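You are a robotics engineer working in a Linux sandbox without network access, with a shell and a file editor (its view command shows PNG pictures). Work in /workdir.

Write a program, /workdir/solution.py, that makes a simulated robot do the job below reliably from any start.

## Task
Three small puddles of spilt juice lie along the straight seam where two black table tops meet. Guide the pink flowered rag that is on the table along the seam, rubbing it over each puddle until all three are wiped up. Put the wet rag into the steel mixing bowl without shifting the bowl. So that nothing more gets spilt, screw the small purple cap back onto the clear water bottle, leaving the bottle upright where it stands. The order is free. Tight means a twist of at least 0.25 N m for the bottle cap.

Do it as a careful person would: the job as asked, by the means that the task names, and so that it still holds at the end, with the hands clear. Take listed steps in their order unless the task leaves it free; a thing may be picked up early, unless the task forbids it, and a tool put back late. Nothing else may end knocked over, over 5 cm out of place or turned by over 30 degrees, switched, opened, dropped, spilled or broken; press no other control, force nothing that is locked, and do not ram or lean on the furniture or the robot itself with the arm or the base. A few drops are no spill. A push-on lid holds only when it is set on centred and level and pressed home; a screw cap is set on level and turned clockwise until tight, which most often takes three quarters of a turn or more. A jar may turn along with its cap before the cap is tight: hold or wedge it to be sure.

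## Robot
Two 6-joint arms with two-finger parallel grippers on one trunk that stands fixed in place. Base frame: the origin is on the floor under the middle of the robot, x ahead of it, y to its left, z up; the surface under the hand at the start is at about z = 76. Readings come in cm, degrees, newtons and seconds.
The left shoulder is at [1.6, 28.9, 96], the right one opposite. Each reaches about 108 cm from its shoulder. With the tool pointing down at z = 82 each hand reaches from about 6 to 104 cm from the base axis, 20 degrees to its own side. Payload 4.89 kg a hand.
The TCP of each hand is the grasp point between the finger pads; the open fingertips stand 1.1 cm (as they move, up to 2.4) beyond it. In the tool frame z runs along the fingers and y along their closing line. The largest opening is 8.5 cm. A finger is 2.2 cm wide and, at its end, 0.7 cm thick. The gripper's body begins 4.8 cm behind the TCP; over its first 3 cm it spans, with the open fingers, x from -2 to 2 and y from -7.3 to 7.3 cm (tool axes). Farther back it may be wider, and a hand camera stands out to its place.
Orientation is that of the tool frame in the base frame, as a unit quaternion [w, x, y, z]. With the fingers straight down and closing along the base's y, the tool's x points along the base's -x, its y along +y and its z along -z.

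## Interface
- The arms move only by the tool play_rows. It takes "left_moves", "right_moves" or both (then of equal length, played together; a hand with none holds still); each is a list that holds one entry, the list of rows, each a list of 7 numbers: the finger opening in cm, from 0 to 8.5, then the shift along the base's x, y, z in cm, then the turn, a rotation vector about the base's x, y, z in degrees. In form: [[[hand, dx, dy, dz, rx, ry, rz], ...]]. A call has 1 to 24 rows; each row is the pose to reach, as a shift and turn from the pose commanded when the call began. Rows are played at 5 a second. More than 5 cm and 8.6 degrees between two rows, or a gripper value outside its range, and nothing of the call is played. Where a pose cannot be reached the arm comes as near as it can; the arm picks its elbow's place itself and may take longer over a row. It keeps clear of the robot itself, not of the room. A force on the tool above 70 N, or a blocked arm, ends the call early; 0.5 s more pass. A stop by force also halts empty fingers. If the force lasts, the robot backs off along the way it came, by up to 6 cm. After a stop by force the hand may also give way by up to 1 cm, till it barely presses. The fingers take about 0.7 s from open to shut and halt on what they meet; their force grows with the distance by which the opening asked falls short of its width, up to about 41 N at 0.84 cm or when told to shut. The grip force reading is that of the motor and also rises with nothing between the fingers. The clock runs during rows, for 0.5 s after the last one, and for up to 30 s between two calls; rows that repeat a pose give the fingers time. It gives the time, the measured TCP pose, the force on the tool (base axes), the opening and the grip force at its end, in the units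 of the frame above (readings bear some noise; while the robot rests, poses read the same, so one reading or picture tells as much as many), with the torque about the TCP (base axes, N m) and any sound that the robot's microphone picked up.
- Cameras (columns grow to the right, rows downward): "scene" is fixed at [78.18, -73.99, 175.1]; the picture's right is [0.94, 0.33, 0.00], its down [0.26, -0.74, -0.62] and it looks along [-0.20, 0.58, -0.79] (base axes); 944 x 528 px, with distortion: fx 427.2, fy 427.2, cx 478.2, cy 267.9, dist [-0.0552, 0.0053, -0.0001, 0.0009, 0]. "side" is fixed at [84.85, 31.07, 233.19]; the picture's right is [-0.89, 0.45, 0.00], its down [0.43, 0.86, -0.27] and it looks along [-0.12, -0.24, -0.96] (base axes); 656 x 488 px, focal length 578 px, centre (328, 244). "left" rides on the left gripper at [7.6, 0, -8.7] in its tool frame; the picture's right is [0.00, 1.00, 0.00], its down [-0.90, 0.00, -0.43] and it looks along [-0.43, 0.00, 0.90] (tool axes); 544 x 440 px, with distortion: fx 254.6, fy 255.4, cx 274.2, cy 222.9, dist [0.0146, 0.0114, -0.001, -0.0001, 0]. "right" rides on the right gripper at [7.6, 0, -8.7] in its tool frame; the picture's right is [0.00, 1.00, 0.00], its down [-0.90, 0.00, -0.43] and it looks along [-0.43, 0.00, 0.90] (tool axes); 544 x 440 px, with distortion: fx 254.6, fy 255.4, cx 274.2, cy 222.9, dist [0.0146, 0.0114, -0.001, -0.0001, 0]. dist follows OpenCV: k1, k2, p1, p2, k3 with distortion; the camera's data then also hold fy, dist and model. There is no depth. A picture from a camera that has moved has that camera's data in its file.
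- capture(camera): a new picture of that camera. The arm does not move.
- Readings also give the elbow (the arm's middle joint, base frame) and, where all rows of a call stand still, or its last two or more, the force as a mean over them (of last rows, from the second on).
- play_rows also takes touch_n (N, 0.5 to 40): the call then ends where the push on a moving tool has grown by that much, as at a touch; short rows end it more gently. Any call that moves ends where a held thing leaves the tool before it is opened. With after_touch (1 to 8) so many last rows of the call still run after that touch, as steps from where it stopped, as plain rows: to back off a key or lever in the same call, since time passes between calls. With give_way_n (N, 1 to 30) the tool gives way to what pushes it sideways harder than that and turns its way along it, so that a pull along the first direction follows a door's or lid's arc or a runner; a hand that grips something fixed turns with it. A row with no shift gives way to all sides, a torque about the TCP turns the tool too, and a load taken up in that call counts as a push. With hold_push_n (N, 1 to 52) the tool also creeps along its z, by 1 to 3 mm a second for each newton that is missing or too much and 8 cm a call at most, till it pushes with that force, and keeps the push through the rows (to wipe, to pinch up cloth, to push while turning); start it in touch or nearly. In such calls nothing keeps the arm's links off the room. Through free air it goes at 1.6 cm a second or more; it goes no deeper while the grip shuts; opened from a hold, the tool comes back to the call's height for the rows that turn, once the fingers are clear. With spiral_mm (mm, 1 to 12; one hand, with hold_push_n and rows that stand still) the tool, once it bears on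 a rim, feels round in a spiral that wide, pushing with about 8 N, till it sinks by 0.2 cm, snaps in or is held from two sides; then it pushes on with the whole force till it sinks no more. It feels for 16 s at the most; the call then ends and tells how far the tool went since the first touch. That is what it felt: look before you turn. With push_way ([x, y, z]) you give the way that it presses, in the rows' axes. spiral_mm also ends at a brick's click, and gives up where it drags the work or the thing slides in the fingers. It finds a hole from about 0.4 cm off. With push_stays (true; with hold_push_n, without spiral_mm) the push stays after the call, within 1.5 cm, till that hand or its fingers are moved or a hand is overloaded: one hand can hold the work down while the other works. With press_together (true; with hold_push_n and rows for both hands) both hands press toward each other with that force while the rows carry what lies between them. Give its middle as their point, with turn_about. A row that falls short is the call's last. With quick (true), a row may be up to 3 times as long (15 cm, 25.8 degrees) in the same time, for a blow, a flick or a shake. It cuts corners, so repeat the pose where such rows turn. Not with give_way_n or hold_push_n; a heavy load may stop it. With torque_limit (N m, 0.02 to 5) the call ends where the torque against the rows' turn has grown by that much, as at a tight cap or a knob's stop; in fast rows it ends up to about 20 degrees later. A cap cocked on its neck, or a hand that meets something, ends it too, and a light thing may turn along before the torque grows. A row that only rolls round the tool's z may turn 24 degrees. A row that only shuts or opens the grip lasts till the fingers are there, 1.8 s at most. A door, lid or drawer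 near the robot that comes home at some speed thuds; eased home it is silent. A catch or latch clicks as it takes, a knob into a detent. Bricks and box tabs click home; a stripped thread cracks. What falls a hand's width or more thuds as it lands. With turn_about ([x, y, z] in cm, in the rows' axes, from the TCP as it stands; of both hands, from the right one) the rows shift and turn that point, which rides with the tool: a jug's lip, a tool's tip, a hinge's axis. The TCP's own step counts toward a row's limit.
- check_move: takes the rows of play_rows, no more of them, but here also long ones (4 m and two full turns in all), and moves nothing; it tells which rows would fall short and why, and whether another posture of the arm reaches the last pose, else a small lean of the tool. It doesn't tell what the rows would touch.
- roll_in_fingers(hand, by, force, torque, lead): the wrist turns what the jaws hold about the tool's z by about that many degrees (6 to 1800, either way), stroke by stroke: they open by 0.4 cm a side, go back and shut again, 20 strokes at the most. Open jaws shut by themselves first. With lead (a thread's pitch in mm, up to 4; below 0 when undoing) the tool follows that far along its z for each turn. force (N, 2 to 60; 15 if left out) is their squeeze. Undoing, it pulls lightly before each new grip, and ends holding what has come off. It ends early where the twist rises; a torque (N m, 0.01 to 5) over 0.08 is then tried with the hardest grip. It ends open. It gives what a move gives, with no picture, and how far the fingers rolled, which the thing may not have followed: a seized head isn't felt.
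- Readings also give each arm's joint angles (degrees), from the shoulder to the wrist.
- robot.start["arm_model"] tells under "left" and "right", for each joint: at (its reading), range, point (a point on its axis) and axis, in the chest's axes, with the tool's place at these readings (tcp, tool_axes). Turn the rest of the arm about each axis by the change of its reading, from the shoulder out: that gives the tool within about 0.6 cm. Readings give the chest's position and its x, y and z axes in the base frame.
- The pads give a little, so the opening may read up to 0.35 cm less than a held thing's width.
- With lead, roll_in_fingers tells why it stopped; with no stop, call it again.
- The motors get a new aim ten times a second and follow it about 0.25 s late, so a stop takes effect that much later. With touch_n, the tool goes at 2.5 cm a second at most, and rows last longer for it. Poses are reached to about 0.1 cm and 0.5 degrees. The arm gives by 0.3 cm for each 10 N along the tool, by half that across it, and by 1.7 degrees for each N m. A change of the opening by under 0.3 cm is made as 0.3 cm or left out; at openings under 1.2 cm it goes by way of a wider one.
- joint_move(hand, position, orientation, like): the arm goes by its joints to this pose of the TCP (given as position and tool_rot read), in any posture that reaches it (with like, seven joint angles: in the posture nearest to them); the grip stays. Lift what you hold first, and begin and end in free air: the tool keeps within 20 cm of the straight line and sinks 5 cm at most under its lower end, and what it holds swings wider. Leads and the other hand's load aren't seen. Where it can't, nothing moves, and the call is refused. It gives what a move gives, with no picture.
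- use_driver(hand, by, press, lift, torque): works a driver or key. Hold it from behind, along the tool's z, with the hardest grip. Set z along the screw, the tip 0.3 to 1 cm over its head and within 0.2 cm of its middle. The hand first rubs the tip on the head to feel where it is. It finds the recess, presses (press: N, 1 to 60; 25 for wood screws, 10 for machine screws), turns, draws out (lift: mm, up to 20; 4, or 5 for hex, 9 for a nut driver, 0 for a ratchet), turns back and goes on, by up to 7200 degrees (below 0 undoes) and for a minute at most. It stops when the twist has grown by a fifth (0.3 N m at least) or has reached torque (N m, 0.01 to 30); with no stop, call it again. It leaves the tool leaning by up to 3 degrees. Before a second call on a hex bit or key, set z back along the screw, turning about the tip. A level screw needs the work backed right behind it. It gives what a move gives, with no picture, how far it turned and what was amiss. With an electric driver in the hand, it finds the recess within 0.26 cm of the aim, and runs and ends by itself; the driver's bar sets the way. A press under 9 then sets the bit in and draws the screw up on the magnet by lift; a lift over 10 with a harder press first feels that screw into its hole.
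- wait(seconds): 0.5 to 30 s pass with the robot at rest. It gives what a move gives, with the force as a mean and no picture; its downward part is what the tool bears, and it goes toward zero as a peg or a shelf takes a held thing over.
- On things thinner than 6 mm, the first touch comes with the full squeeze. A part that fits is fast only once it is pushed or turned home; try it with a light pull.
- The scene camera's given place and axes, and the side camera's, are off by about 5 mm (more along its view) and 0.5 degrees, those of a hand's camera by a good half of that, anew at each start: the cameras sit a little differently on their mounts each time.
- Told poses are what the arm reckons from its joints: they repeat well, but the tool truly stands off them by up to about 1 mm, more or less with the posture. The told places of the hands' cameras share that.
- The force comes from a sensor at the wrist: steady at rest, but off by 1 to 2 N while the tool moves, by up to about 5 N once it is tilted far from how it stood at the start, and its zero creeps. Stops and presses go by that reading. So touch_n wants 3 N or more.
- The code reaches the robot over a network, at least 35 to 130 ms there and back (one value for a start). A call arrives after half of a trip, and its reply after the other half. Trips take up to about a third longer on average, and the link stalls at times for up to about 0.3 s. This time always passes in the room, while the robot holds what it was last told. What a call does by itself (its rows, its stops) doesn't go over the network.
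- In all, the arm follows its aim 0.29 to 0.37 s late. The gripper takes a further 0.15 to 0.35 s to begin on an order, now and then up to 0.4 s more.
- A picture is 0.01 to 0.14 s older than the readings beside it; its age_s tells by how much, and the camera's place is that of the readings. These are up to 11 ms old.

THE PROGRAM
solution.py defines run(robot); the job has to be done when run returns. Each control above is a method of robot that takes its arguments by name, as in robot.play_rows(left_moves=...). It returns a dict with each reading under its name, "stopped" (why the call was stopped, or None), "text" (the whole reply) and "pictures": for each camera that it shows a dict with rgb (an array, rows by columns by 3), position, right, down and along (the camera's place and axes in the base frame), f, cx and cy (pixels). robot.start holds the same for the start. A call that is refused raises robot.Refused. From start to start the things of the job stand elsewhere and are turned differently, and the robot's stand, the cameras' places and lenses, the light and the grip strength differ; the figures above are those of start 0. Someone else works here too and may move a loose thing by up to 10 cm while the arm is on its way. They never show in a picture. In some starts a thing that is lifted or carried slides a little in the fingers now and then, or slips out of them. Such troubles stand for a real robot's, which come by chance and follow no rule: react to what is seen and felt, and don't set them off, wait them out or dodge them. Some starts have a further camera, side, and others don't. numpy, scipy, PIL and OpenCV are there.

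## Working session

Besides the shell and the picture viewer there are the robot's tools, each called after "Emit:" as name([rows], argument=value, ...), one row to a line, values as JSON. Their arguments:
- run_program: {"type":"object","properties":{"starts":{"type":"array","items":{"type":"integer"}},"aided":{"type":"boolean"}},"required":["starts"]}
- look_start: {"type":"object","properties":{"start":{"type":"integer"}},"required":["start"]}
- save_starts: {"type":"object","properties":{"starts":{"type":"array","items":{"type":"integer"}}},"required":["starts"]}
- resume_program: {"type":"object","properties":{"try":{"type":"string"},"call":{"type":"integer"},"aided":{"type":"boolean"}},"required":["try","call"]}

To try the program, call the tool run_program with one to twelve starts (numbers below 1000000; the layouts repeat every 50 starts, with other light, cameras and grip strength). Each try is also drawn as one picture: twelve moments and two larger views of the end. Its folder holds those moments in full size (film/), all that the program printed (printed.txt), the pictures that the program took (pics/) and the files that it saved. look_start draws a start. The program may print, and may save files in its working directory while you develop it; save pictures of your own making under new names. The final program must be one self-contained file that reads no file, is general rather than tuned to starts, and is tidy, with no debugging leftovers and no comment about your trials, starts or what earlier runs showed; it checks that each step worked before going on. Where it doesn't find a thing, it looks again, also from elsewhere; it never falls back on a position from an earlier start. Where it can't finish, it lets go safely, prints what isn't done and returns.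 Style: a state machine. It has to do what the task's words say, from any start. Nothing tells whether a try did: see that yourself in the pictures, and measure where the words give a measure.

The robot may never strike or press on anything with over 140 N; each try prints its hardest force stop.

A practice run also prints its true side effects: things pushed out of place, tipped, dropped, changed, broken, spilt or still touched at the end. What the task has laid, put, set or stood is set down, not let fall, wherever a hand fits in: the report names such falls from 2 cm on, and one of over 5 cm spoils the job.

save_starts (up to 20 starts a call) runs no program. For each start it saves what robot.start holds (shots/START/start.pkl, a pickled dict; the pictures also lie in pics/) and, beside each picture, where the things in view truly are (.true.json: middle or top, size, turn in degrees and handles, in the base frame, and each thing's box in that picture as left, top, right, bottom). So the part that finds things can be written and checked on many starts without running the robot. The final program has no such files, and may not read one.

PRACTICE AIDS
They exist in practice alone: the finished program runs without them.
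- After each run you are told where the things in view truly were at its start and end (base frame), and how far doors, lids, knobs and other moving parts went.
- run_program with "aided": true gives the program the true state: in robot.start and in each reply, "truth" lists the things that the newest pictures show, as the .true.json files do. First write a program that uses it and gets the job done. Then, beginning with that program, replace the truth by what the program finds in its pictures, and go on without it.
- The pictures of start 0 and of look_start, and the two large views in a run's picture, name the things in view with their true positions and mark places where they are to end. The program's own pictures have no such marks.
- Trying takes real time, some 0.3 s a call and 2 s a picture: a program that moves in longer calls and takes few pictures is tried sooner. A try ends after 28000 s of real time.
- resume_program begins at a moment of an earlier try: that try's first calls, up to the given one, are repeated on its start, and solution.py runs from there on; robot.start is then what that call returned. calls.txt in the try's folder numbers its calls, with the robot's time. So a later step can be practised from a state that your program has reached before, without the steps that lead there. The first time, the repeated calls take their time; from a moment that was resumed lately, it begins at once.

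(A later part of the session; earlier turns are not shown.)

```bash
cd /workdir/runs; for s in 31 49; do echo "#### $s"; cat 015_start$s/printed.txt;  grep -vE '^\[' 015_start$s/log.txt | cut -c1-150; done; ls 015_start31 015_start31/*/ | head -60
```

```text
#### 31
Something slipped out of the fingers at AIM_CAP; looking for it.
Giving up at SHIFT_CAP: the cap lies where no hand can get at it.
Not done: the cap is not screwed tight onto the bottle; the puddles are not wiped up; the rag is not in the bowl.
===== survey
routes [np.float64(14.0)]
routes [np.float64(57.4)]
survey [61.  44.5] [ 62.245 -14.753] [[ 54.208 -40.525]
 [ 64.386 -40.454]
 [ 74.253 -40.498]]
===== find_bottle
routes [np.float64(9.3)]
bottle [92.  36.5] [92.5 36.5]
===== find_cap
===== shift_cap
shift right [61.805 16.979] -29.999999999999996 [53.  7.]
routes [np.float64(9.3)]
routes [np.float64(10.9)]
routes [np.float64(7.4)]
routes [np.float64(4.6)]
===== take_cap
routes [np.float64(19.2)]
routes [np.float64(10.1)]
routes [np.float64(15.4)]
===== aim_cap
routes [np.float64(2.1), np.float64(6.8)]
===== find_cap
===== shift_cap
shift right [63.916 10.216] -29.999999999999996 [53.  7.]
routes [np.float64(8.1)]
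routes [np.float64(14.9)]
routes [np.float64(13.8)]
routes [np.float64(4.0)]
===== take_cap
routes [np.float64(19.2)]
routes [np.float64(10.2)]
routes [np.float64(15.2)]
===== aim_cap
routes [np.float64(2.2), np.float64(6.8)]
held [-0.55  -0.165  2.92 ] [-0.559 -0.207  3.077] [-0.034  0.     2.43 ]
held [-0.597 -0.199  2.789] [-0.55  -0.165  2.92 ] [-0.025  0.     2.273]
fit 20.0 None
held [-0.675 -0.137  2.911] [-0.597 -0.199  2.789] [-0.072  0.     2.142]
fit 65.0 [92.61  36.537]
held [-0.502 -0.11   2.777] [-0.597 -0.199  2.789] [-0.072  0.     2.142]
fit 115.0 [92.06  36.619]
held [-0.514 -0.024  2.715] [-0.502 -0.11   2.777] [0.022 0.    2.131]
fit 160.0 [91.678 36.327]
axis [92.239 36.003 -0.638 -0.107] [-0.005 -0.002  0.006  0.007 -0.002 -0.005] [0.022 0.    2.131] 76.04
===== seat_cap
held [-0.549 -0.068  2.897] [-0.502 -0.11   2.777] [0.022 0.    2.131]
peck [ 0. -0.] [-0.045  0.03  -0.801] True
===== start_thread
===== run_down
top -1.9872992140790302e-14
run down 219.6892637130757 0.03
===== run_down
top -0.14000000000002044
run down 250.17547181684526 -0.01
===== tighten
top -0.20000000000002272
twists [0.1  0.14 0.14 0.13 0.13 0.14 0.1 ]
===== tighten
top -0.15000000000001135
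twists [0.19 0.16 0.16 0.17 0.16 0.19 0.17]
===== tighten
top -0.21000000000001362
twists [0.06 0.1  0.13 0.16 0.13 0.18 0.1 ]
===== tighten
top -0.8300000000000182
===== find_cap
routes [np.float64(35.5)]
routes [np.float64(1.9), np.float64(6.5)]
===== shift_cap
routes [np.float64(14.1)]
routes [np.float64(35.5)]
#### 49
Giving up at SHIFT_CAP: the cap lies where no hand can get at it.
Not done: the cap is not screwed tight onto the bottle; the puddles are not wiped up; the rag is not in the bowl.
===== survey
routes [np.float64(15.9)]
routes [np.float64(61.0)]
survey [56. 55.] [50.595  6.39 ] [[ 49.373 -29.172]
 [ 59.306 -29.224]
 [ 69.157 -29.226]]
===== find_bottle
routes [np.float64(35.5)]
routes [np.float64(17.2)]
routes [np.float64(22.6)]
bottle [ 78.5 -32.5] None
===== find_bottle
routes [np.float64(35.5)]
routes [np.float64(22.6)]
routes [np.float64(22.6)]
bottle [ 78.5 -32.5] None
===== find_bottle
routes [np.float64(35.5)]
routes [np.float64(22.6)]
routes [np.float64(22.6)]
bottle [ 78.5 -32.5] None
===== find_bottle
routes [np.float64(35.5)]
routes [np.float64(22.6)]
routes [np.float64(35.5)]
routes [np.float64(22.1)]
routes [np.float64(17.8)]
bottle [88.  46.5] [87. 46.]
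===== find_cap
===== shift_cap
shift right [57.01  26.862] -59.99999999999999 [75. 19.]
routes [np.float64(11.7)]
routes [np.float64(12.2)]
routes [np.float64(8.3)]
routes [np.float64(1.5), np.float64(3.3)]
===== take_cap
routes [np.float64(20.0)]
routes [np.float64(9.8)]
routes [np.float64(17.4)]
===== aim_cap
routes [np.float64(2.6)]
held [-0.213  0.095  3.667] [-0.174  0.06   3.667] [-0.025  0.     2.45 ]
held [-0.22   0.163  3.641] [-0.174  0.06   3.667] [-0.025  0.     2.45 ]
fit 20.0 [87.388 46.229]
held [-0.226  0.093  3.675] [-0.174  0.06   3.667] [-0.025  0.     2.45 ]
fit 65.0 [87.254 46.333]
held [-0.116  0.034  3.744] [-0.174  0.06   3.667] [-0.025  0.     2.45 ]
fit 115.0 [87.079 46.162]
held [-0.041  0.065  3.631] [-0.116  0.034  3.744] [0.033 0.    2.528]
fit 160.0 [87.085 45.979]
axis [87.29  46.064 -0.18   0.142] [ 0.023  0.029 -0.017 -0.047  0.006  0.005 -0.013  0.013] [0.033 0.    2.528] 76.72
===== seat_cap
held [-0.155  0.053  3.694] [-0.116  0.034  3.744] [0.033 0.    2.528]
peck [ 0. -0.] [-0.011 -0.013 -0.838] True
===== start_thread
===== run_down
top -0.6100000000000051
===== find_cap
routes [np.float64(35.7)]
routes [np.float64(1.4), np.float64(6.6)]
===== shift_cap
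routes [np.float64(17.1)]
routes [np.float64(35.7)]
015_start31:
calls.txt
film
film.png
log.txt
pics
printed.txt
solution.py

015_start31/film/:
00_0s.png
01_18s.png
02_36s.png
03_52s.png
04_72s.png
05_91s.png
06_111s.png
07_144s.png
08_184s.png
09_218s.png
10_271s.png
11_309s.png

015_start31/pics/:
000_left.json
000_left.png
000_right.json
000_right.png
000_scene.json
000_scene.png
000_side.json
000_side.png
003_left.json
003_left.png
004_right.json
004_right.png
005_scene.json
005_scene.png
007_left.json
007_left.png
008_left.json
008_left.png
010_right.json
010_right.png
011_scene.json
011_scene.png
012_side.json
012_side.png
016_right.json
016_right.png
017_scene.json
017_scene.png
019_right.json
019_right.png
038_left.json
038_left.png
039_scene.json
039_scene.png
041_left.json
041_left.png
```

```bash
cd /workdir/runs; awk '/===== start_thread/{f=1} f' 015_start31/log.txt | cut -c1-330 | head -95
```

```text
===== start_thread
[107] 150.2 l 8x[0.0, 0.0, 0.0, 0.0, 0.0, 0.0, 0.0] {'hold_push_n': 10.520000000000001} -> [92.17, 36.07, 100.86] yaw 129.9 lean [0.3, 0.0] F [-0.6, 0.2, 10.2] T [0.02, 0.03, 0.02] w 3.05 g 25.2 
[108] 154.2 l 16x[0.0, 0.0, 0.0, 0.0, 0.0, 0.0, -80.0] {'hold_push_n': 10.520000000000001, 'torque_limit': 0.15, 'turn_about': [0.023936830200624003, -0.01695207076257995, -2.1304812712114685]} -> [92.22, 36.07, 100.77] yaw 50.1 lean [-0.0, -0.3] F [-1.8, 0.3, 11.0] T [0.12, -0.02, 0.04] w 3.05 g 25.1 
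[109] 156.1 l 6x[0.0, 0.0, 0.0, 0.0, 0.0, 0.0, 0.0] {'hold_push_n': 1.5} -> [92.22, 36.08, 100.78] yaw 50.1 lean [-0.1, -0.2] F [-0.2, -0.2, 0.3] T [0.06, 0.03, 0.0] w 3.05 g 25.0 
[110] 157.9 l 4x[3.8, 0.0, 0.0, 0.0, 0.0, 0.0, 0.0]  -> [92.31, 35.99, 100.73] yaw 50.1 lean [-0.0, -0.3] F [-0.7, 0.0, -0.8] T [0.0, -0.11, 0.0] w 3.84 g 0.0 
[111] 158.8 l 1x[3.8, -0.12, 0.04, 2.16, 0.19, -1.0, 0.0]  -> [92.14, 36.05, 102.86] yaw 50.1 lean [1.1, 0.0] F [0.4, -0.4, 0.1] T [0.06, 0.06, 0.01] w 3.84 g 0.1 
===== run_down
[112] 160.7 l 4x[1.5, 0.0, 0.0, 0.0, 0.0, 0.0, 0.0]  -> [92.12, 36.07, 102.89] yaw 50.1 lean [1.1, 0.0] F [-0.1, -0.2, -0.1] T [0.03, -0.01, 0.0] w 1.43 g 0.1 
[113] 164.1 l 14x[1.5, 0.07, -0.04, -0.05, -2.1, 0.13, 109.93]  -> [92.2, 36.0, 102.84] yaw 159.8 lean [0.9, -0.2] F [-0.2, 0.1, 0.3] T [-0.01, -0.03, 0.01] w 1.43 g 0.0 
[114] 165.9 l 9x[1.5, 0.0, 0.0, -1.2, 0.0, 0.0, 0.0] {'touch_n': 3} -> [92.17, 36.0, 102.44] yaw 159.7 lean [0.9, -0.2] F [-0.4, -0.4, 0.5] T [0.07, -0.09, 0.01] w 1.43 g 0.1 STOP stopped in row 6 (left hand): the force on the tool changed by as much as was asked; the commanded pose now li
top -1.9872992140790302e-14
[115] 169.2 l 8x[1.5, 0.0, 0.0, 0.0, 0.0, 0.0, 0.0] {'hold_push_n': 20} -> [92.18, 36.01, 102.37] yaw 159.6 lean [1.2, 0.1] F [1.0, 1.1, 20.2] T [0.11, 0.11, -0.01] w 1.6 g 4.7 
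[116] 171.3 l 3x[1.5, -0.03, 0.02, 0.0, -0.14, 1.19, 0.0] {'hold_push_n': 20, 'turn_about': [0, 0, -2.3]} -> [92.13, 36.11, 102.38] yaw 159.6 lean [0.1, -0.5] F [2.1, 0.6, 20.9] T [0.1, 0.14, 0.0] w 1.29 g 7.7 
[117] 174.9 l 7x[1.5, 0.0, 0.0, 0.0, 0.0, 0.0, -35.0] {'hold_push_n': 20, 'torque_limit': 0.1} -> [92.0, 35.97, 102.4] yaw 124.8 lean [-0.2, -0.3] F [-1.6, -2.0, 20.5] T [0.21, 0.17, 0.03] w 1.2 g 3.7 
[118] 176.9 l 7x[1.5, 0.0, 0.0, 0.0, 0.0, 0.0, -35.0] {'hold_push_n': 20, 'torque_limit': 0.1} -> [92.07, 36.06, 102.46] yaw 90.2 lean [-0.2, 0.3] F [-1.6, -0.4, 19.8] T [0.16, 0.09, 0.07] w 1.29 g 2.2 
[119] 179.2 l 7x[1.5, 0.0, 0.0, 0.0, 0.0, 0.0, -35.0] {'hold_push_n': 20, 'torque_limit': 0.1} -> [92.11, 36.01, 102.47] yaw 55.1 lean [0.1, 1.0] F [-0.7, -0.4, 19.9] T [0.21, -0.04, 0.04] w 1.29 g 2.0 
[120] 181.3 l 7x[1.5, 0.0, 0.0, 0.0, 0.0, 0.0, -35.0] {'hold_push_n': 20, 'torque_limit': 0.1} -> [92.24, 36.04, 102.43] yaw 19.9 lean [0.7, 0.8] F [0.6, -0.3, 18.5] T [0.04, -0.03, 0.04] w 1.2 g 0.0 
run down 219.6892637130757 0.03
[121] 183.3 l 6x[1.5, 0.0, 0.0, 0.0, 0.14, -1.19, -0.0] {'hold_push_n': 3, 'turn_about': [0, 0, -2.3]} -> [92.16, 36.1, 102.51] yaw 20.0 lean [1.1, 0.8] F [-0.4, -0.3, 0.8] T [0.08, -0.05, 0.02] w 1.51 g 0.0 STOP stopped in row 6 (left hand): the held thing left the tool; the commanded pose is now the measured one
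[122] 184.3 l 2x[1.5, 0.03, -0.07, 0.38, -0.85, 0.14, -0.01]  -> [92.23, 36.04, 102.85] yaw 20.0 lean [0.9, 0.0] F [0.1, 0.0, -0.1] T [0.02, 0.01, 0.0] w 1.51 g 0.0 
===== run_down
[123] 188.8 l 18x[1.5, -0.04, -0.01, -0.01, -2.4, -0.01, 139.94]  -> [92.16, 36.03, 102.91] yaw 160.2 lean [1.1, 0.3] F [0.0, 0.6, 0.2] T [-0.06, 0.0, 0.0] w 1.51 g 0.1 
[124] 190.8 l 9x[1.5, 0.0, 0.0, -1.2, 0.0, 0.0, 0.0] {'touch_n': 3} -> [92.12, 36.02, 102.3] yaw 160.1 lean [1.1, 0.3] F [0.1, 0.2, 2.1] T [0.0, -0.01, 0.01] w 1.51 g 0.3 STOP stopped in row 7 (left hand): the force on the tool changed by as much as was asked; the commanded pose now li
top -0.14000000000002044
[125] 193.7 l 8x[1.5, 0.0, 0.0, 0.0, 0.0, 0.0, 0.0] {'hold_push_n': 20} -> [92.12, 36.06, 102.25] yaw 160.1 lean [1.8, 0.3] F [0.7, 0.4, 20.9] T [0.31, 0.05, 0.0] w 1.12 g 0.2 
[126] 195.1 l 3x[1.5, 0.0, -0.04, 0.0, -0.27, 1.79, 0.0] {'hold_push_n': 20, 'turn_about': [0, 0, -2.3]} -> [92.17, 36.01, 102.23] yaw 160.0 lean [0.0, 0.2] F [0.4, 0.3, 20.0] T [0.27, -0.08, -0.01] w 1.12 g 0.1 
[127] 198.0 l 7x[1.5, 0.0, 0.0, 0.0, 0.0, 0.0, -35.0] {'hold_push_n': 20, 'torque_limit': 0.1} -> [92.13, 36.01, 102.31] yaw 129.6 lean [-0.3, 0.4] F [-0.1, -0.3, 2.9] T [0.05, 0.04, 0.0] w 1.09 g 0.1 STOP stopped in row 7 (left hand): the torque grew by the amount asked; the commanded pose is now the measured one
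run down 250.17547181684526 -0.01
[128] 199.8 l 6x[1.5, 0.0, 0.0, 0.0, 0.27, -1.79, -0.0] {'hold_push_n': 3, 'turn_about': [0, 0, -2.3]} -> [92.07, 36.0, 102.3] yaw 129.4 lean [1.2, 0.4] F [-0.2, -0.7, 3.3] T [0.09, 0.05, 0.01] w 1.51 g 0.6 
[129] 201.1 l 3x[1.5, 0.12, 0.03, 0.59, -0.51, 0.22, -0.01]  -> [92.2, 35.99, 102.8] yaw 129.5 lean [1.4, -0.0] F [0.3, -0.5, -0.1] T [0.1, 0.04, 0.01] w 1.51 g 0.0 
===== tighten
[130] 203.4 l 4x[0.0, 0.0, 0.0, 0.0, 0.0, 0.0, 0.0]  -> [92.2, 35.99, 102.79] yaw 129.5 lean [1.4, -0.0] F [0.0, -0.4, -0.3] T [0.08, -0.01, 0.0] w 0.0 g 20.3 
[131] 204.4 l 2x[0.0, -0.01, 0.04, 0.05, 0.15, 0.38, -9.54]  -> [92.18, 36.05, 102.85] yaw 119.7 lean [0.9, 0.2] F [-0.5, 0.3, 1.0] T [-0.01, -0.09, 0.01] w 0.0 g 19.9 
[132] 206.5 l 9x[0.0, 0.0, 0.0, -1.2, 0.0, 0.0, 0.0] {'touch_n': 3} -> [92.15, 36.04, 102.24] yaw 119.7 lean [0.9, 0.2] F [-0.1, -0.5, 1.4] T [0.09, -0.03, 0.01] w 0.0 g 19.9 STOP stopped in row 8 (left hand): the force on the tool changed by as much as was asked; the commanded pose now li
top -0.20000000000002272
[133] 208.8 l 8x[0.0, 0.0, 0.0, 0.0, 0.0, 0.0, 0.0] {'hold_push_n': 20} -> [92.14, 36.05, 102.17] yaw 119.7 lean [1.4, 0.4] F [0.2, -1.4, 20.4] T [0.19, -0.03, 0.02] w 0.0 g 16.3 
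[134] 210.0 l 3x[0.0, -0.0, -0.03, 0.0, -0.37, 1.41, 0.0] {'hold_push_n': 20, 'turn_about': [0, 0, -2.3]} -> [92.18, 36.02, 102.17] yaw 119.7 lean [-0.0, -0.3] F [0.8, -0.1, 19.0] T [0.15, 0.03, 0.0] w 0.0 g 16.1 
[135] 212.3 l 8x[0.0, 0.0, 0.0, 0.0, 0.0, 0.0, 0.0] {'hold_push_n': 36} -> [92.15, 35.98, 102.13] yaw 119.7 lean [0.4, 0.0] F [1.5, -0.6, 36.5] T [0.3, 0.11, 0.0] w 0.0 g 15.9 
[136] 213.6 l 3x[0.0, 0.03, 0.05, 0.0, -0.03, 0.41, 0.0] {'hold_push_n': 36, 'turn_about': [0, 0, -2.3]} -> [92.15, 36.04, 102.17] yaw 119.7 lean [-0.1, 0.1] F [1.9, -1.5, 34.6] T [0.25, 0.09, 0.0] w 0.0 g 16.1 
[137] 215.8 l 8x[0.0, 0.0, 0.0, 0.0, 0.0, 0.0, 0.0] {'hold_push_n': 50} -> [92.15, 36.0, 102.14] yaw 119.6 lean [0.3, 0.2] F [1.7, -1.4, 48.0] T [0.35, 0.11, -0.01] w 0.0 g 15.6 
[138] 217.1 l 3x[0.0, 0.03, 0.02, 0.0, -0.24, 0.27, 0.0] {'hold_push_n': 50, 'turn_about': [0, 0, -2.3]} -> [92.12, 36.0, 102.14] yaw 119.6 lean [0.3, 0.2] F [1.9, -1.3, 50.1] T [0.34, 0.1, -0.01] w 0.0 g 16.4 
[139] 218.4 l 3x[0.0, 0.0, 0.0, 0.0, 0.0, 0.0, -5.0] {'hold_push_n': 50} -> [92.11, 35.97, 102.12] yaw 115.2 lean [-0.1, 0.3] F [1.0, -2.1, 50.8] T [0.36, 0.17, 0.11] w 0.0 g 15.7 
[140] 219.7 l 3x[0.0, 0.0, 0.0, 0.0, 0.0, 0.0, -5.0] {'hold_push_n': 50} -> [92.08, 35.96, 102.12] yaw 110.2 lean [-0.2, 0.4] F [0.1, -2.4, 51.1] T [0.33, 0.14, 0.15] w 0.0 g 16.2 
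[141] 221.0 l 3x[0.0, 0.0, 0.0, 0.0, 0.0, 0.0, -5.0] {'hold_push_n': 50} -> [92.09, 36.01, 102.11] yaw 105.3 lean [-0.2, 0.5] F [-1.2, -3.9, 52.1] T [0.48, 0.08, 0.15] w 0.0 g 15.8 
[142] 222.3 l 3x[0.0, 0.0, 0.0, 0.0, 0.0, 0.0, -5.0] {'hold_push_n': 50} -> [92.04, 35.97, 102.11] yaw 100.2 lean [-0.2, 0.5] F [-2.1, -3.2, 50.2] T [0.45, 0.0, 0.14] w 0.0 g 15.7 
[143] 223.6 l 3x[0.0, 0.0, 0.0, 0.0, 0.0, 0.0, -5.0] {'hold_push_n': 50} -> [92.05, 36.01, 102.11] yaw 95.2 lean [-0.0, 0.6] F [-2.7, -2.3, 49.1] T [0.4, 0.0, 0.14] w 0.0 g 15.4 
[144] 224.8 l 3x[0.0, 0.0, 0.0, 0.0, 0.0, 0.0, -5.0] {'hold_push_n': 50} -> [92.13, 36.01, 102.11] yaw 90.1 lean [0.2, 1.1] F [-1.7, -1.9, 48.9] T [0.36, 0.05, 0.15] w 0.0 g 16.0 
[145] 226.1 l 3x[0.0, 0.0, 0.0, 0.0, 0.0, 0.0, -5.0] {'hold_push_n': 50} -> [92.12, 36.02, 102.11] yaw 85.2 lean [0.3, 0.9] F [-1.4, -1.5, 50.0] T [0.38, 0.07, 0.11] w 0.0 g 15.9 
twists [0.1  0.14 0.14 0.13 0.13 0.14 0.1 ]
[146] 227.9 l 6x[0.0, 0.0, 0.0, 0.0, 0.64, -2.09, -0.0] {'hold_push_n': 3, 'turn_about': [0, 0, -2.3]} -> [92.24, 36.09, 102.24] yaw 84.6 lean [0.7, 0.8] F [0.1, -0.8, 3.7] T [0.11, 0.06, 0.01] w 0.0 g 16.4 
[147] 229.2 l 3x[0.0, -0.05, -0.06, 0.65, -0.85, -0.31, -0.0]  -> [92.26, 35.92, 102.7] yaw 84.6 lean [1.0, 0.3] F [0.3, -0.9, 0.2] T [0.14, 0.03, -0.01] w 0.0 g 20.4 
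===== tighten
[148] 231.1 l 4x[1.5, 0.0, 0.0, 0.0, 0.0, 0.0, 0.0]  -> [92.25, 35.93, 102.71] yaw 84.6 lean [1.0, 0.3] F [0.4, -0.7, 0.2] T [0.12, 0.06, -0.02] w 1.48 g 0.0 
[149] 232.8 l 5x[1.5, -0.06, 0.1, 0.13, -0.95, -0.08, 35.42]  -> [92.24, 36.08, 102.87] yaw 120.2 lean [1.3, -0.3] F [-0.6, -0.9, -0.3] T [0.15, -0.07, 0.0] w 1.48 g 0.0 
[150] 233.6 l 1x[1.5, -0.05, -0.05, -0.03, 0.0, 0.0, 0.0]  -> [92.14, 36.02, 102.81] yaw 120.1 lean [1.2, -0.3] F [0.7, -1.5, 0.2] T [0.23, 0.1, 0.01] w 1.48 g 0.1 
[151] 235.7 l 9x[1.5, 0.0, 0.0, -1.2, 0.0, 0.0, 0.0] {'touch_n': 3} -> [92.13, 36.01, 102.29] yaw 120.1 lean [1.2, -0.3] F [0.0, -0.4, 1.5] T [0.09, -0.01, 0.01] w 1.48 g 0.1 STOP stopped in row 7 (left hand): the force on the tool changed by as much as was asked; the commanded pose now li
top -0.15000000000001135
[152] 238.0 l 8x[1.5, 0.0, 0.0, 0.0, 0.0, 0.0, 0.0] {'hold_push_n': 20} -> [92.05, 36.0, 102.22] yaw 120.2 lean [1.5, -0.1] F [0.5, -1.6, 20.2] T [0.17, 0.14, 0.03] w 1.6 g 1.8 
[153] 239.3 l 3x[1.5, 0.08, 0.04, 0.0, 0.09, 1.53, 0.0] {'hold_push_n': 20, 'turn_about': [0, 0, -2.3]} -> [92.18, 36.04, 102.22] yaw 120.2 lean [0.1, -0.1] F [0.1, -1.2, 19.4] T [0.15, 0.07, 0.01] w 1.51 g 0.4 
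[154] 242.2 l 8x[1.5, 0.0, 0.0, 0.0, 0.0, 0.0, 0.0] {'hold_push_n': 41} -> [92.1, 36.0, 102.16] yaw 120.3 lean [0.7, 0.7] F [0.5, -2.9, 41.5] T [0.35, 0.2, 0.01] w 1.43 g 3.6 
[155] 243.4 l 3x[1.5, 0.07, 0.01, 0.0, -0.68, 0.66, 0.0] {'hold_push_n': 41, 'turn_about': [0, 0, -2.3]} -> [92.13, 35.96, 102.16] yaw 120.3 lean [0.1, 0.1] F [0.7, -1.6, 41.0] T [0.44, 0.12, -0.01] w 1.4 g 2.3 
[156] 244.7 l 3x[1.5, 0.0, 0.0, 0.0, 0.0, 0.0, -5.0] {'hold_push_n': 41} -> [92.11, 35.98, 102.16] yaw 115.9 lean [-0.2, -0.0] F [0.0, -2.2, 40.4] T [0.32, 0.28, 0.2] w 1.4 g 2.8 
[157] 245.9 l 3x[1.5, 0.0, 0.0, 0.0, 0.0, 0.0, -5.0] {'hold_push_n': 41} -> [92.02, 36.01, 102.15] yaw 110.9 lean [-0.3, -0.1] F [-2.2, -2.4, 40.1] T [0.38, 0.11, 0.17] w 1.4 g 2.5 
[158] 247.3 l 3x[1.5, 0.0, 0.0, 0.0, 0.0, 0.0, -5.0] {'hold_push_n': 41} -> [92.02, 36.06, 102.15] yaw 105.8 lean [-0.5, 0.1] F [-2.2, -1.8, 42.7] T [0.44, 0.36, 0.17] w 1.43 g 3.1 
[159] 248.6 l 3x[1.5, 0.0, 0.0, 0.0, 0.0, 0.0, -5.0] {'hold_push_n': 41} -> [91.97, 36.06, 102.14] yaw 100.8 lean [-0.5, 0.6] F [-2.5, -1.1, 40.2] T [0.43, 0.24, 0.18] w 1.4 g 2.8 
[160] 249.8 l 3x[1.5, 0.0, 0.0, 0.0, 0.0, 0.0, -5.0] {'hold_push_n': 41} -> [91.98, 36.07, 102.15] yaw 95.7 lean [-0.3, 0.3] F [-2.3, -0.7, 41.1] T [0.39, 0.3, 0.17] w 1.4 g 2.6 
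[161] 251.1 l 3x[1.5, 0.0, 0.0, 0.0, 0.0, 0.0, -5.0] {'hold_push_n': 41} -> [91.98, 36.11, 102.15] yaw 90.6 lean [-0.3, 0.5] F [-2.6, -1.6, 40.8] T [0.56, 0.27, 0.2] w 1.4 g 2.6 
[162] 252.3 l 3x[1.5, 0.0, 0.0, 0.0, 0.0, 0.0, -5.0] {'hold_push_n': 41} -> [91.98, 36.11, 102.15] yaw 85.7 lean [-0.5, 0.9] F [-2.5, -1.2, 42.4] T [0.55, 0.34, 0.18] w 1.4 g 2.5 
twists [0.19 0.16 0.16 0.17 0.16 0.19 0.17]
[163] 254.0 l 6x[1.5, 0.0, 0.0, 0.0, 0.59, -2.19, -0.0] {'hold_push_n': 3, 'turn_about': [0, 0, -2.3]} -> [92.2, 36.12, 102.32] yaw 85.4 lean [-0.1, 0.6] F [-0.1, -0.2, 2.1] T [0.07, 0.02, 0.0] w 1.29 g 0.1 STOP stopped in row 6 (left hand): the held thing left the tool; the commanded pose is now the measured one
[164] 255.1 l 2x[1.5, -0.01, -0.09, 0.57, -0.64, -1.06, -0.01]  -> [92.23, 36.06, 102.82] yaw 85.4 lean [1.0, 0.1] F [0.0, 0.0, 0.4] T [0.03, 0.0, -0.01] w 1.6 g 0.1 
===== tighten
[165] 256.9 l 4x[0.0, 0.0, 0.0, 0.0, 0.0, 0.0, 0.0]  -> [92.24, 36.05, 102.83] yaw 85.4 lean [1.0, 0.1] F [0.0, -0.4, 0.3] T [0.08, 0.0, 0.0] w 0.0 g 20.9 
[166] 258.6 l 5x[0.0, -0.05, -0.02, 0.01, -0.78, -0.04, 34.61]  -> [92.23, 36.05, 102.83] yaw 120.0 lean [0.9, -0.0] F [0.5, -0.3, 0.2] T [0.07, 0.07, -0.01] w 0.0 g 20.9 
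[167] 260.6 l 9x[0.0, 0.0, 0.0, -1.2, 0.0, 0.0, 0.0] {'touch_n': 3} -> [92.18, 36.03, 102.23] yaw 119.9 lean [0.9, -0.0] F [0.1, 0.0, 1.3] T [0.04, 0.02, 0.02] w 0.0 g 20.5 STOP stopped in row 7 (left hand): the force on the tool changed by as much as was asked; the commanded pose now li
top -0.21000000000001362
[168] 262.9 l 8x[0.0, 0.0, 0.0, 0.0, 0.0, 0.0, 0.0] {'hold_push_n': 20} -> [92.17, 36.02, 102.14] yaw 119.8 lean [1.6, 0.4] F [0.1, -0.5, 19.2] T [0.27, -0.03, 0.0] w 0.0 g 21.2 
[169] 264.2 l 3x[0.0, -0.04, -0.0, 0.0, -0.42, 1.57, 0.0] {'hold_push_n': 20, 'turn_about': [0, 0, -2.3]} -> [92.24, 36.07, 102.16] yaw 119.7 lean [0.1, -0.2] F [-0.4, 0.4, 18.9] T [0.15, -0.06, 0.01] w 0.0 g 20.4 
[170] 266.5 l 8x[0.0, 0.0, 0.0, 0.0, 0.0, 0.0, 0.0] {'hold_push_n': 36} -> [92.23, 35.96, 96.92] yaw 119.7 lean [-0.5, -0.6] F [0.1, -0.6, 1.0] T [0.06, -0.03, 0.01] w 0.0 g 20.9 
[171] 267.8 l 3x[0.0, -0.02, 0.1, 0.0, 0.64, -0.5, 0.0] {'hold_push_n': 36, 'turn_about': [0, 0, -2.3]} -> [92.2, 36.03, 95.12] yaw 119.8 lean [-0.1, -0.5] F [0.5, -1.1, 2.0] T [0.07, 0.02, 0.02] w 0.0 g 21.0 
[172] 270.0 l 8x[0.0, 0.0, 0.0, 0.0, 0.0, 0.0, 0.0] {'hold_push_n': 50} -> [92.25, 35.97, 91.48] yaw 119.7 lean [0.1, 0.4] F [0.9, -3.2, 21.6] T [0.51, 0.15, 0.01] w 0.0 g 20.8 
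[173] 271.3 l 3x[0.0, -0.06, 0.05, 0.0, -0.35, 0.07, 0.0] {'hold_push_n': 50, 'turn_about': [0, 0, -2.3]} -> [92.3, 35.95, 91.28] yaw 119.7 lean [0.4, 1.2] F [3.1, -5.6, 42.7] T [0.9, 0.42, 0.0] w 0.0 g 16.0 
[174] 272.6 l 3x[0.0, 0.0, 0.0, 0.0, 0.0, 0.0, -5.0] {'hold_push_n': 50} -> [92.24, 35.96, 91.25] yaw 115.3 lean [0.3, 1.5] F [1.2, -7.5, 48.8] T [1.21, 0.61, 0.08] w 0.0 g 15.9 
[175] 273.8 l 3x[0.0, 0.0, 0.0, 0.0, 0.0, 0.0, -5.0] {'hold_push_n': 50} -> [92.22, 35.9, 91.18] yaw 110.4 lean [0.3, 1.8] F [0.4, -7.2, 51.1] T [1.35, 0.59, 0.12] w 0.0 g 16.4 
[176] 275.1 l 3x[0.0, 0.0, 0.0, 0.0, 0.0, 0.0, -5.0] {'hold_push_n': 50} -> [92.21, 35.88, 91.14] yaw 105.5 lean [0.3, 2.2] F [-0.7, -7.5, 49.2] T [1.35, 0.6, 0.15] w 0.0 g 16.7 
[177] 276.3 l 3x[0.0, 0.0, 0.0, 0.0, 0.0, 0.0, -5.0] {'hold_push_n': 50} -> [92.22, 35.92, 91.13] yaw 100.6 lean [0.4, 2.5] F [-1.7, -8.1, 50.7] T [1.33, 0.49, 0.18] w 0.0 g 16.5 
[178] 277.7 l 3x[0.0, 0.0, 0.0, 0.0, 0.0, 0.0, -5.0] {'hold_push_n': 50} -> [92.21, 36.02, 91.13] yaw 95.4 lean [0.5, 2.5] F [-2.8, -6.9, 49.7] T [1.59, 0.32, 0.15] w 0.0 g 16.6 
[179] 278.9 l 3x[0.0, 0.0, 0.0, 0.0, 0.0, 0.0, -5.0] {'hold_push_n': 50} -> [92.19, 36.02, 91.12] yaw 90.3 lean [0.5, 2.6] F [-2.8, -5.9, 51.6] T [1.59, 0.27, 0.2] w 0.0 g 20.7 
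[180] 280.5 l 3x[0.0, 0.0, 0.0, 0.0, 0.0, 0.0, -5.0] {'hold_push_n': 50} -> [92.24, 36.03, 91.11] yaw 85.4 lean [0.8, 2.6] F [-1.4, -5.0, 49.6] T [1.69, 0.28, 0.12] w 0.0 g 20.6 
twists [0.06 0.1  0.13 0.16 0.13 0.18 0.1 ]
[181] 282.4 l 6x[0.0, 0.0, 0.0, 0.0, 0.14, -1.14, -0.0] {'hold_push_n': 3, 'turn_about': [0, 0, -2.3]} -> [92.04, 36.11, 91.63] yaw 85.2 lean [1.1, 0.7] F [-0.7, -1.5, 6.5] T [0.41, -0.07, 0.02] w 0.0 g 20.7 
[182] 287.8 l 24x[0.0, 0.1, -0.05, 7.11, -0.48, 0.05, 0.0]  -> [92.14, 36.1, 98.42] yaw 85.2 lean [0.9, -0.8] F [0.4, -0.7, 0.0] T [0.1, 0.04, 0.0] w 0.0 g 21.0 
[183] 291.3 l 14x[0.0, 0.06, -0.03, 4.15, -0.28, 0.03, 0.0]  -> [92.18, 36.06, 102.62] yaw 85.2 lean [0.9, -0.8] F [0.1, 0.3, 0.1] T [-0.02, 0.01, -0.01] w 0.0 g 21.1 
[184] 292.1 l 1x[0.0, 0.01, -0.03, 0.27, 0.7, -0.14, 0.01]  -> [92.26, 36.0, 102.82] yaw 85.2 lean [1.0, -0.0] F [0.2, 0.2, -0.4] T [0.0, 0.03, 0.0] w 0.0 g 21.4 
===== tighten
```

View /workdir/runs/015_start31/film.png

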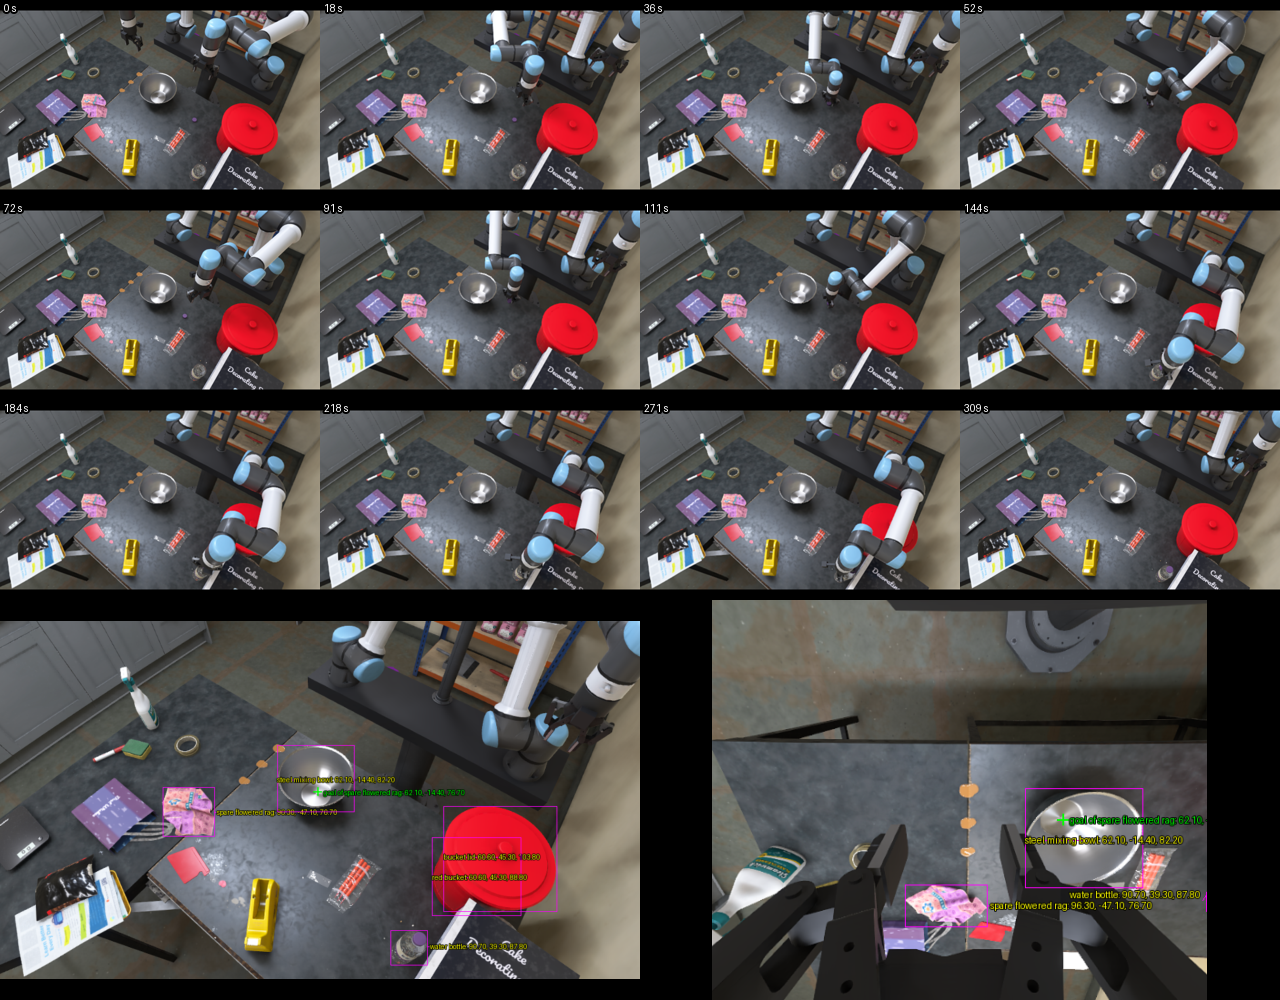

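```bash
cd /workdir/runs; awk '/===== take_cap/{f=1} f' 015_start49/log.txt | cut -c1-260 | head -24; cat ../dev/x_t.py | cut -c1-200 | head -60; cut -c1-200 ../dev/x_model.py | head
```

```text
===== take_cap
routes [np.float64(20.0)]
[64] 72.2 r 6x[5.2, 0.0, 0.0, 23.55, 9.93, -11.24, 0.0]  -> [75.03, 18.97, 108.06] yaw -1.1 lean [12.3, 11.1] F [-0.3, -0.6, -0.4] T [0.09, -0.09, -0.03] w 5.21 g 0.1 
[65] 77.3 r 17x[5.2, -37.03, -60.97, 15.94, -11.27, 12.54, -0.12]  -> [38.04, -42.02, 124.11] yaw -0.1 lean [0.2, -0.2] F [-0.1, 0.1, 0.3] T [-0.02, 0.0, 0.0] w 5.21 g 0.1 
routes [np.float64(9.8)]
[66] 80.4 l 11x[5.2, 36.98, -23.0, -20.99, 0.46, 0.23, 0.34]  -> [74.98, 18.89, 102.99] yaw -0.3 lean [0.0, 0.1] F [-0.2, 0.4, -0.1] T [-0.07, -0.03, 0.0] w 5.24 g 0.0 
[67] capture left ('spare flower', [91.3, -37.1, 76.7], None, None) ('steel mixing', [50.2, 5.8, 82.2], -77.0, 0) ('water bottle', [87.2, 46.1, 87.8], 38.0, 0) ('bottle cap', [75.2, 18.9, 76.7], 151.0, 0)
[68] capture scene ('spare flower', [91.3, -37.1, 76.7], None, None) ('steel mixing', [50.2, 5.8, 82.2], -77.0, 0) ('water bottle', [87.2, 46.1, 87.8], 38.0, 0) ('bottle cap', [75.2, 18.9, 76.7], 151.0, 0)
routes [np.float64(17.4)]
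[69] 82.5 l 5x[5.2, 0.02, 0.11, -18.99, -0.11, 0.0, 0.34]  -> [75.02, 19.07, 84.02] yaw 0.2 lean [-0.1, 0.2] F [-0.1, 0.2, 0.1] T [-0.04, -0.03, 0.01] w 5.24 g 0.0 
[70] capture left ('spare flower', [91.3, -37.1, 76.7], None, None) ('steel mixing', [50.2, 5.8, 82.2], -77.0, 0) ('water bottle', [87.2, 46.1, 87.8], 38.0, 0) ('bottle cap', [75.2, 18.9, 76.7], 151.0, 0)
[71] 83.5 l 1x[5.2, 0.1, 0.04, -3.62, -0.23, -0.11, -0.23]  -> [75.12, 19.11, 80.38] yaw 0.2 lean [0.1, -0.3] F [0.3, 0.2, 0.0] T [-0.03, 0.02, 0.0] w 5.24 g 0.0 
[72] 85.1 l 4x[5.2, -0.0, 0.0, -1.58, 0.0, 0.0, 0.0] {'touch_n': 3} -> [75.11, 19.11, 78.82] yaw 0.2 lean [0.2, -0.3] F [-0.1, 0.2, -0.1] T [-0.03, -0.01, 0.01] w 5.24 g 0.1 
[73] 86.4 l 10x[5.2, 0.01, 0.0, -1.92, 0.0, 0.0, 0.0] {'touch_n': 3} -> [75.16, 19.06, 78.72] yaw 0.2 lean [0.1, -0.3] F [0.3, 0.4, 0.1] T [-0.07, 0.03, 0.01] w 5.24 g 0.0 STOP stopped in row 3 (left hand): the force on the tool changed by as much as was asked
[74] 87.3 l 1x[5.2, 0.0, 0.0, 0.42, 0.0, 0.0, 0.0]  -> [75.12, 19.16, 79.16] yaw 0.2 lean [0.2, -0.3] F [-0.4, 0.2, 0.0] T [-0.01, -0.06, -0.01] w 5.24 g 0.1 
[75] 89.2 l 4x[0.0, 0.0, 0.0, 0.0, 0.0, 0.0, 0.0]  -> [75.12, 19.15, 79.15] yaw 0.2 lean [0.2, -0.3] F [0.1, 0.6, 0.1] T [-0.08, 0.01, -0.01] w 3.04 g 22.2 
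[76] 91.2 l 4x[4.2, 0.0, 0.0, 0.0, 0.0, 0.0, 0.0]  -> [75.12, 19.15, 79.15] yaw 0.2 lean [0.2, -0.3] F [0.4, 0.3, 0.1] T [-0.03, 0.04, -0.01] w 4.14 g 0.1 
[77] 94.3 l 12x[4.2, 0.01, -0.01, 0.0, 0.09, 0.45, 89.77]  -> [75.12, 19.13, 79.17] yaw 89.9 lean [0.2, -0.2] F [-0.1, 0.6, 0.0] T [-0.07, -0.01, 0.0] w 4.14 g 0.1 
[78] 96.2 l 4x[0.0, 0.0, 0.0, 0.0, 0.0, 0.0, 0.0]  -> [75.12, 19.12, 79.17] yaw 89.9 lean [0.2, -0.2] F [0.2, 0.6, -0.3] T [-0.07, 0.02, 0.0] w 3.12 g 22.1 
[79] capture left ('spare flower', [91.3, -37.1, 76.7], None, None) ('steel mixing', [50.2, 5.8, 82.2], -77.0, 0) ('water bottle', [87.2, 46.1, 87.8], 38.0, 0) ('bottle cap', [75.1, 19.2, 76.7], 152.0, 0)
[80] 97.8 l 3x[0.0, 0.0, 0.0, 4.0, 0.0, 0.0, 0.0]  -> [75.13, 19.13, 83.12] yaw 89.9 lean [0.2, -0.2] F [0.1, 0.3, -0.6] T [-0.03, 0.01, 0.0] w 3.12 g 22.0 
===== aim_cap
routes [np.float64(2.6)]
[81] 99.8 l 6x[0.0, 0.0, 0.0, 19.88, 0.0, 0.0, 0.0]  -> [75.1, 19.13, 103.05] yaw 89.9 lean [0.1, -0.2] F [-0.2, 0.5, -0.3] T [-0.08, -0.02, -0.01] w 3.12 g 22.4 
_MODEL={'left': {'at': [3.54, -6.24, 0.0, 94.65, 88.46, 89.98, 3.62], 'range': [[-170.0, 170.0], [-95.0, 112.0], [0.0, 0.0], [2.0, 164.0], [-66.0, 273.0], [-170.0, 170.0], [-175.0, 175.0]], 'point': [
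_init=_Spy.__init__
def _init2(s,r):
    _init(s,r); s.start={'arm_model':_MODEL,'pictures':{'scene':0},**r.start}
    if not s.start['pictures']: s.start['pictures']={'scene':0}
_Spy.__init__=_init2
def _run(self):
    arm=self.left; self.axis=np.array([92.18,45.95]); self.top=100.1
    for opening,forces in ((0,(20,34)),(0,(20,42)),(0,(20,36,50))):
        tool=pointing(130)
        arm.grip(opening)
        over=at(self.axis,self.top+FINGERTIPS+.45)
        arm.move(*arm.linkage.within_reach(over,tool));arm.settle(*arm.linkage.within_reach(over,tool),within=.06)
        arm.feel(arm.position-[0,0,1.5],step=.15)
        tot=0
        for f in forces:
            arm.push(f,rows=8)
            lean=np.degrees(np.cross(arm.rotation[:,2],[0,0,-1]));tot=tot+lean
            self.straighten(f)
        for i in range(5): arm.play(rotate=(0,0,-5),rows=3,hold_push_n=f)
        self.look('left')
        arm.play(rotate=-tot,rows=6,hold_push_n=3,turn_about=[0,0,-FINGERTIPS])
        for i in range(2): arm.move(*arm.linkage.within_reach(over,pointing(105)),step=.3)
        self.look('left')
Job.run=_run
_MODEL={'left': {'at': [3.54, -6.24, 0.0, 94.65, 88.46, 89.98, 3.62], 'range': [[-170.0, 170.0], [-95.0, 112.0], [0.0, 0.0], [2.0, 164.0], [-66.0, 273.0], [-170.0, 170.0], [-175.0, 175.0]], 'point': [
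_init=_Spy.__init__
def _init2(s,r):
    _init(s,r); s.start={'arm_model':_MODEL,'pictures':{'scene':0},**r.start}
    if not s.start['pictures']: s.start['pictures']={'scene':0}
_Spy.__init__=_init2
```

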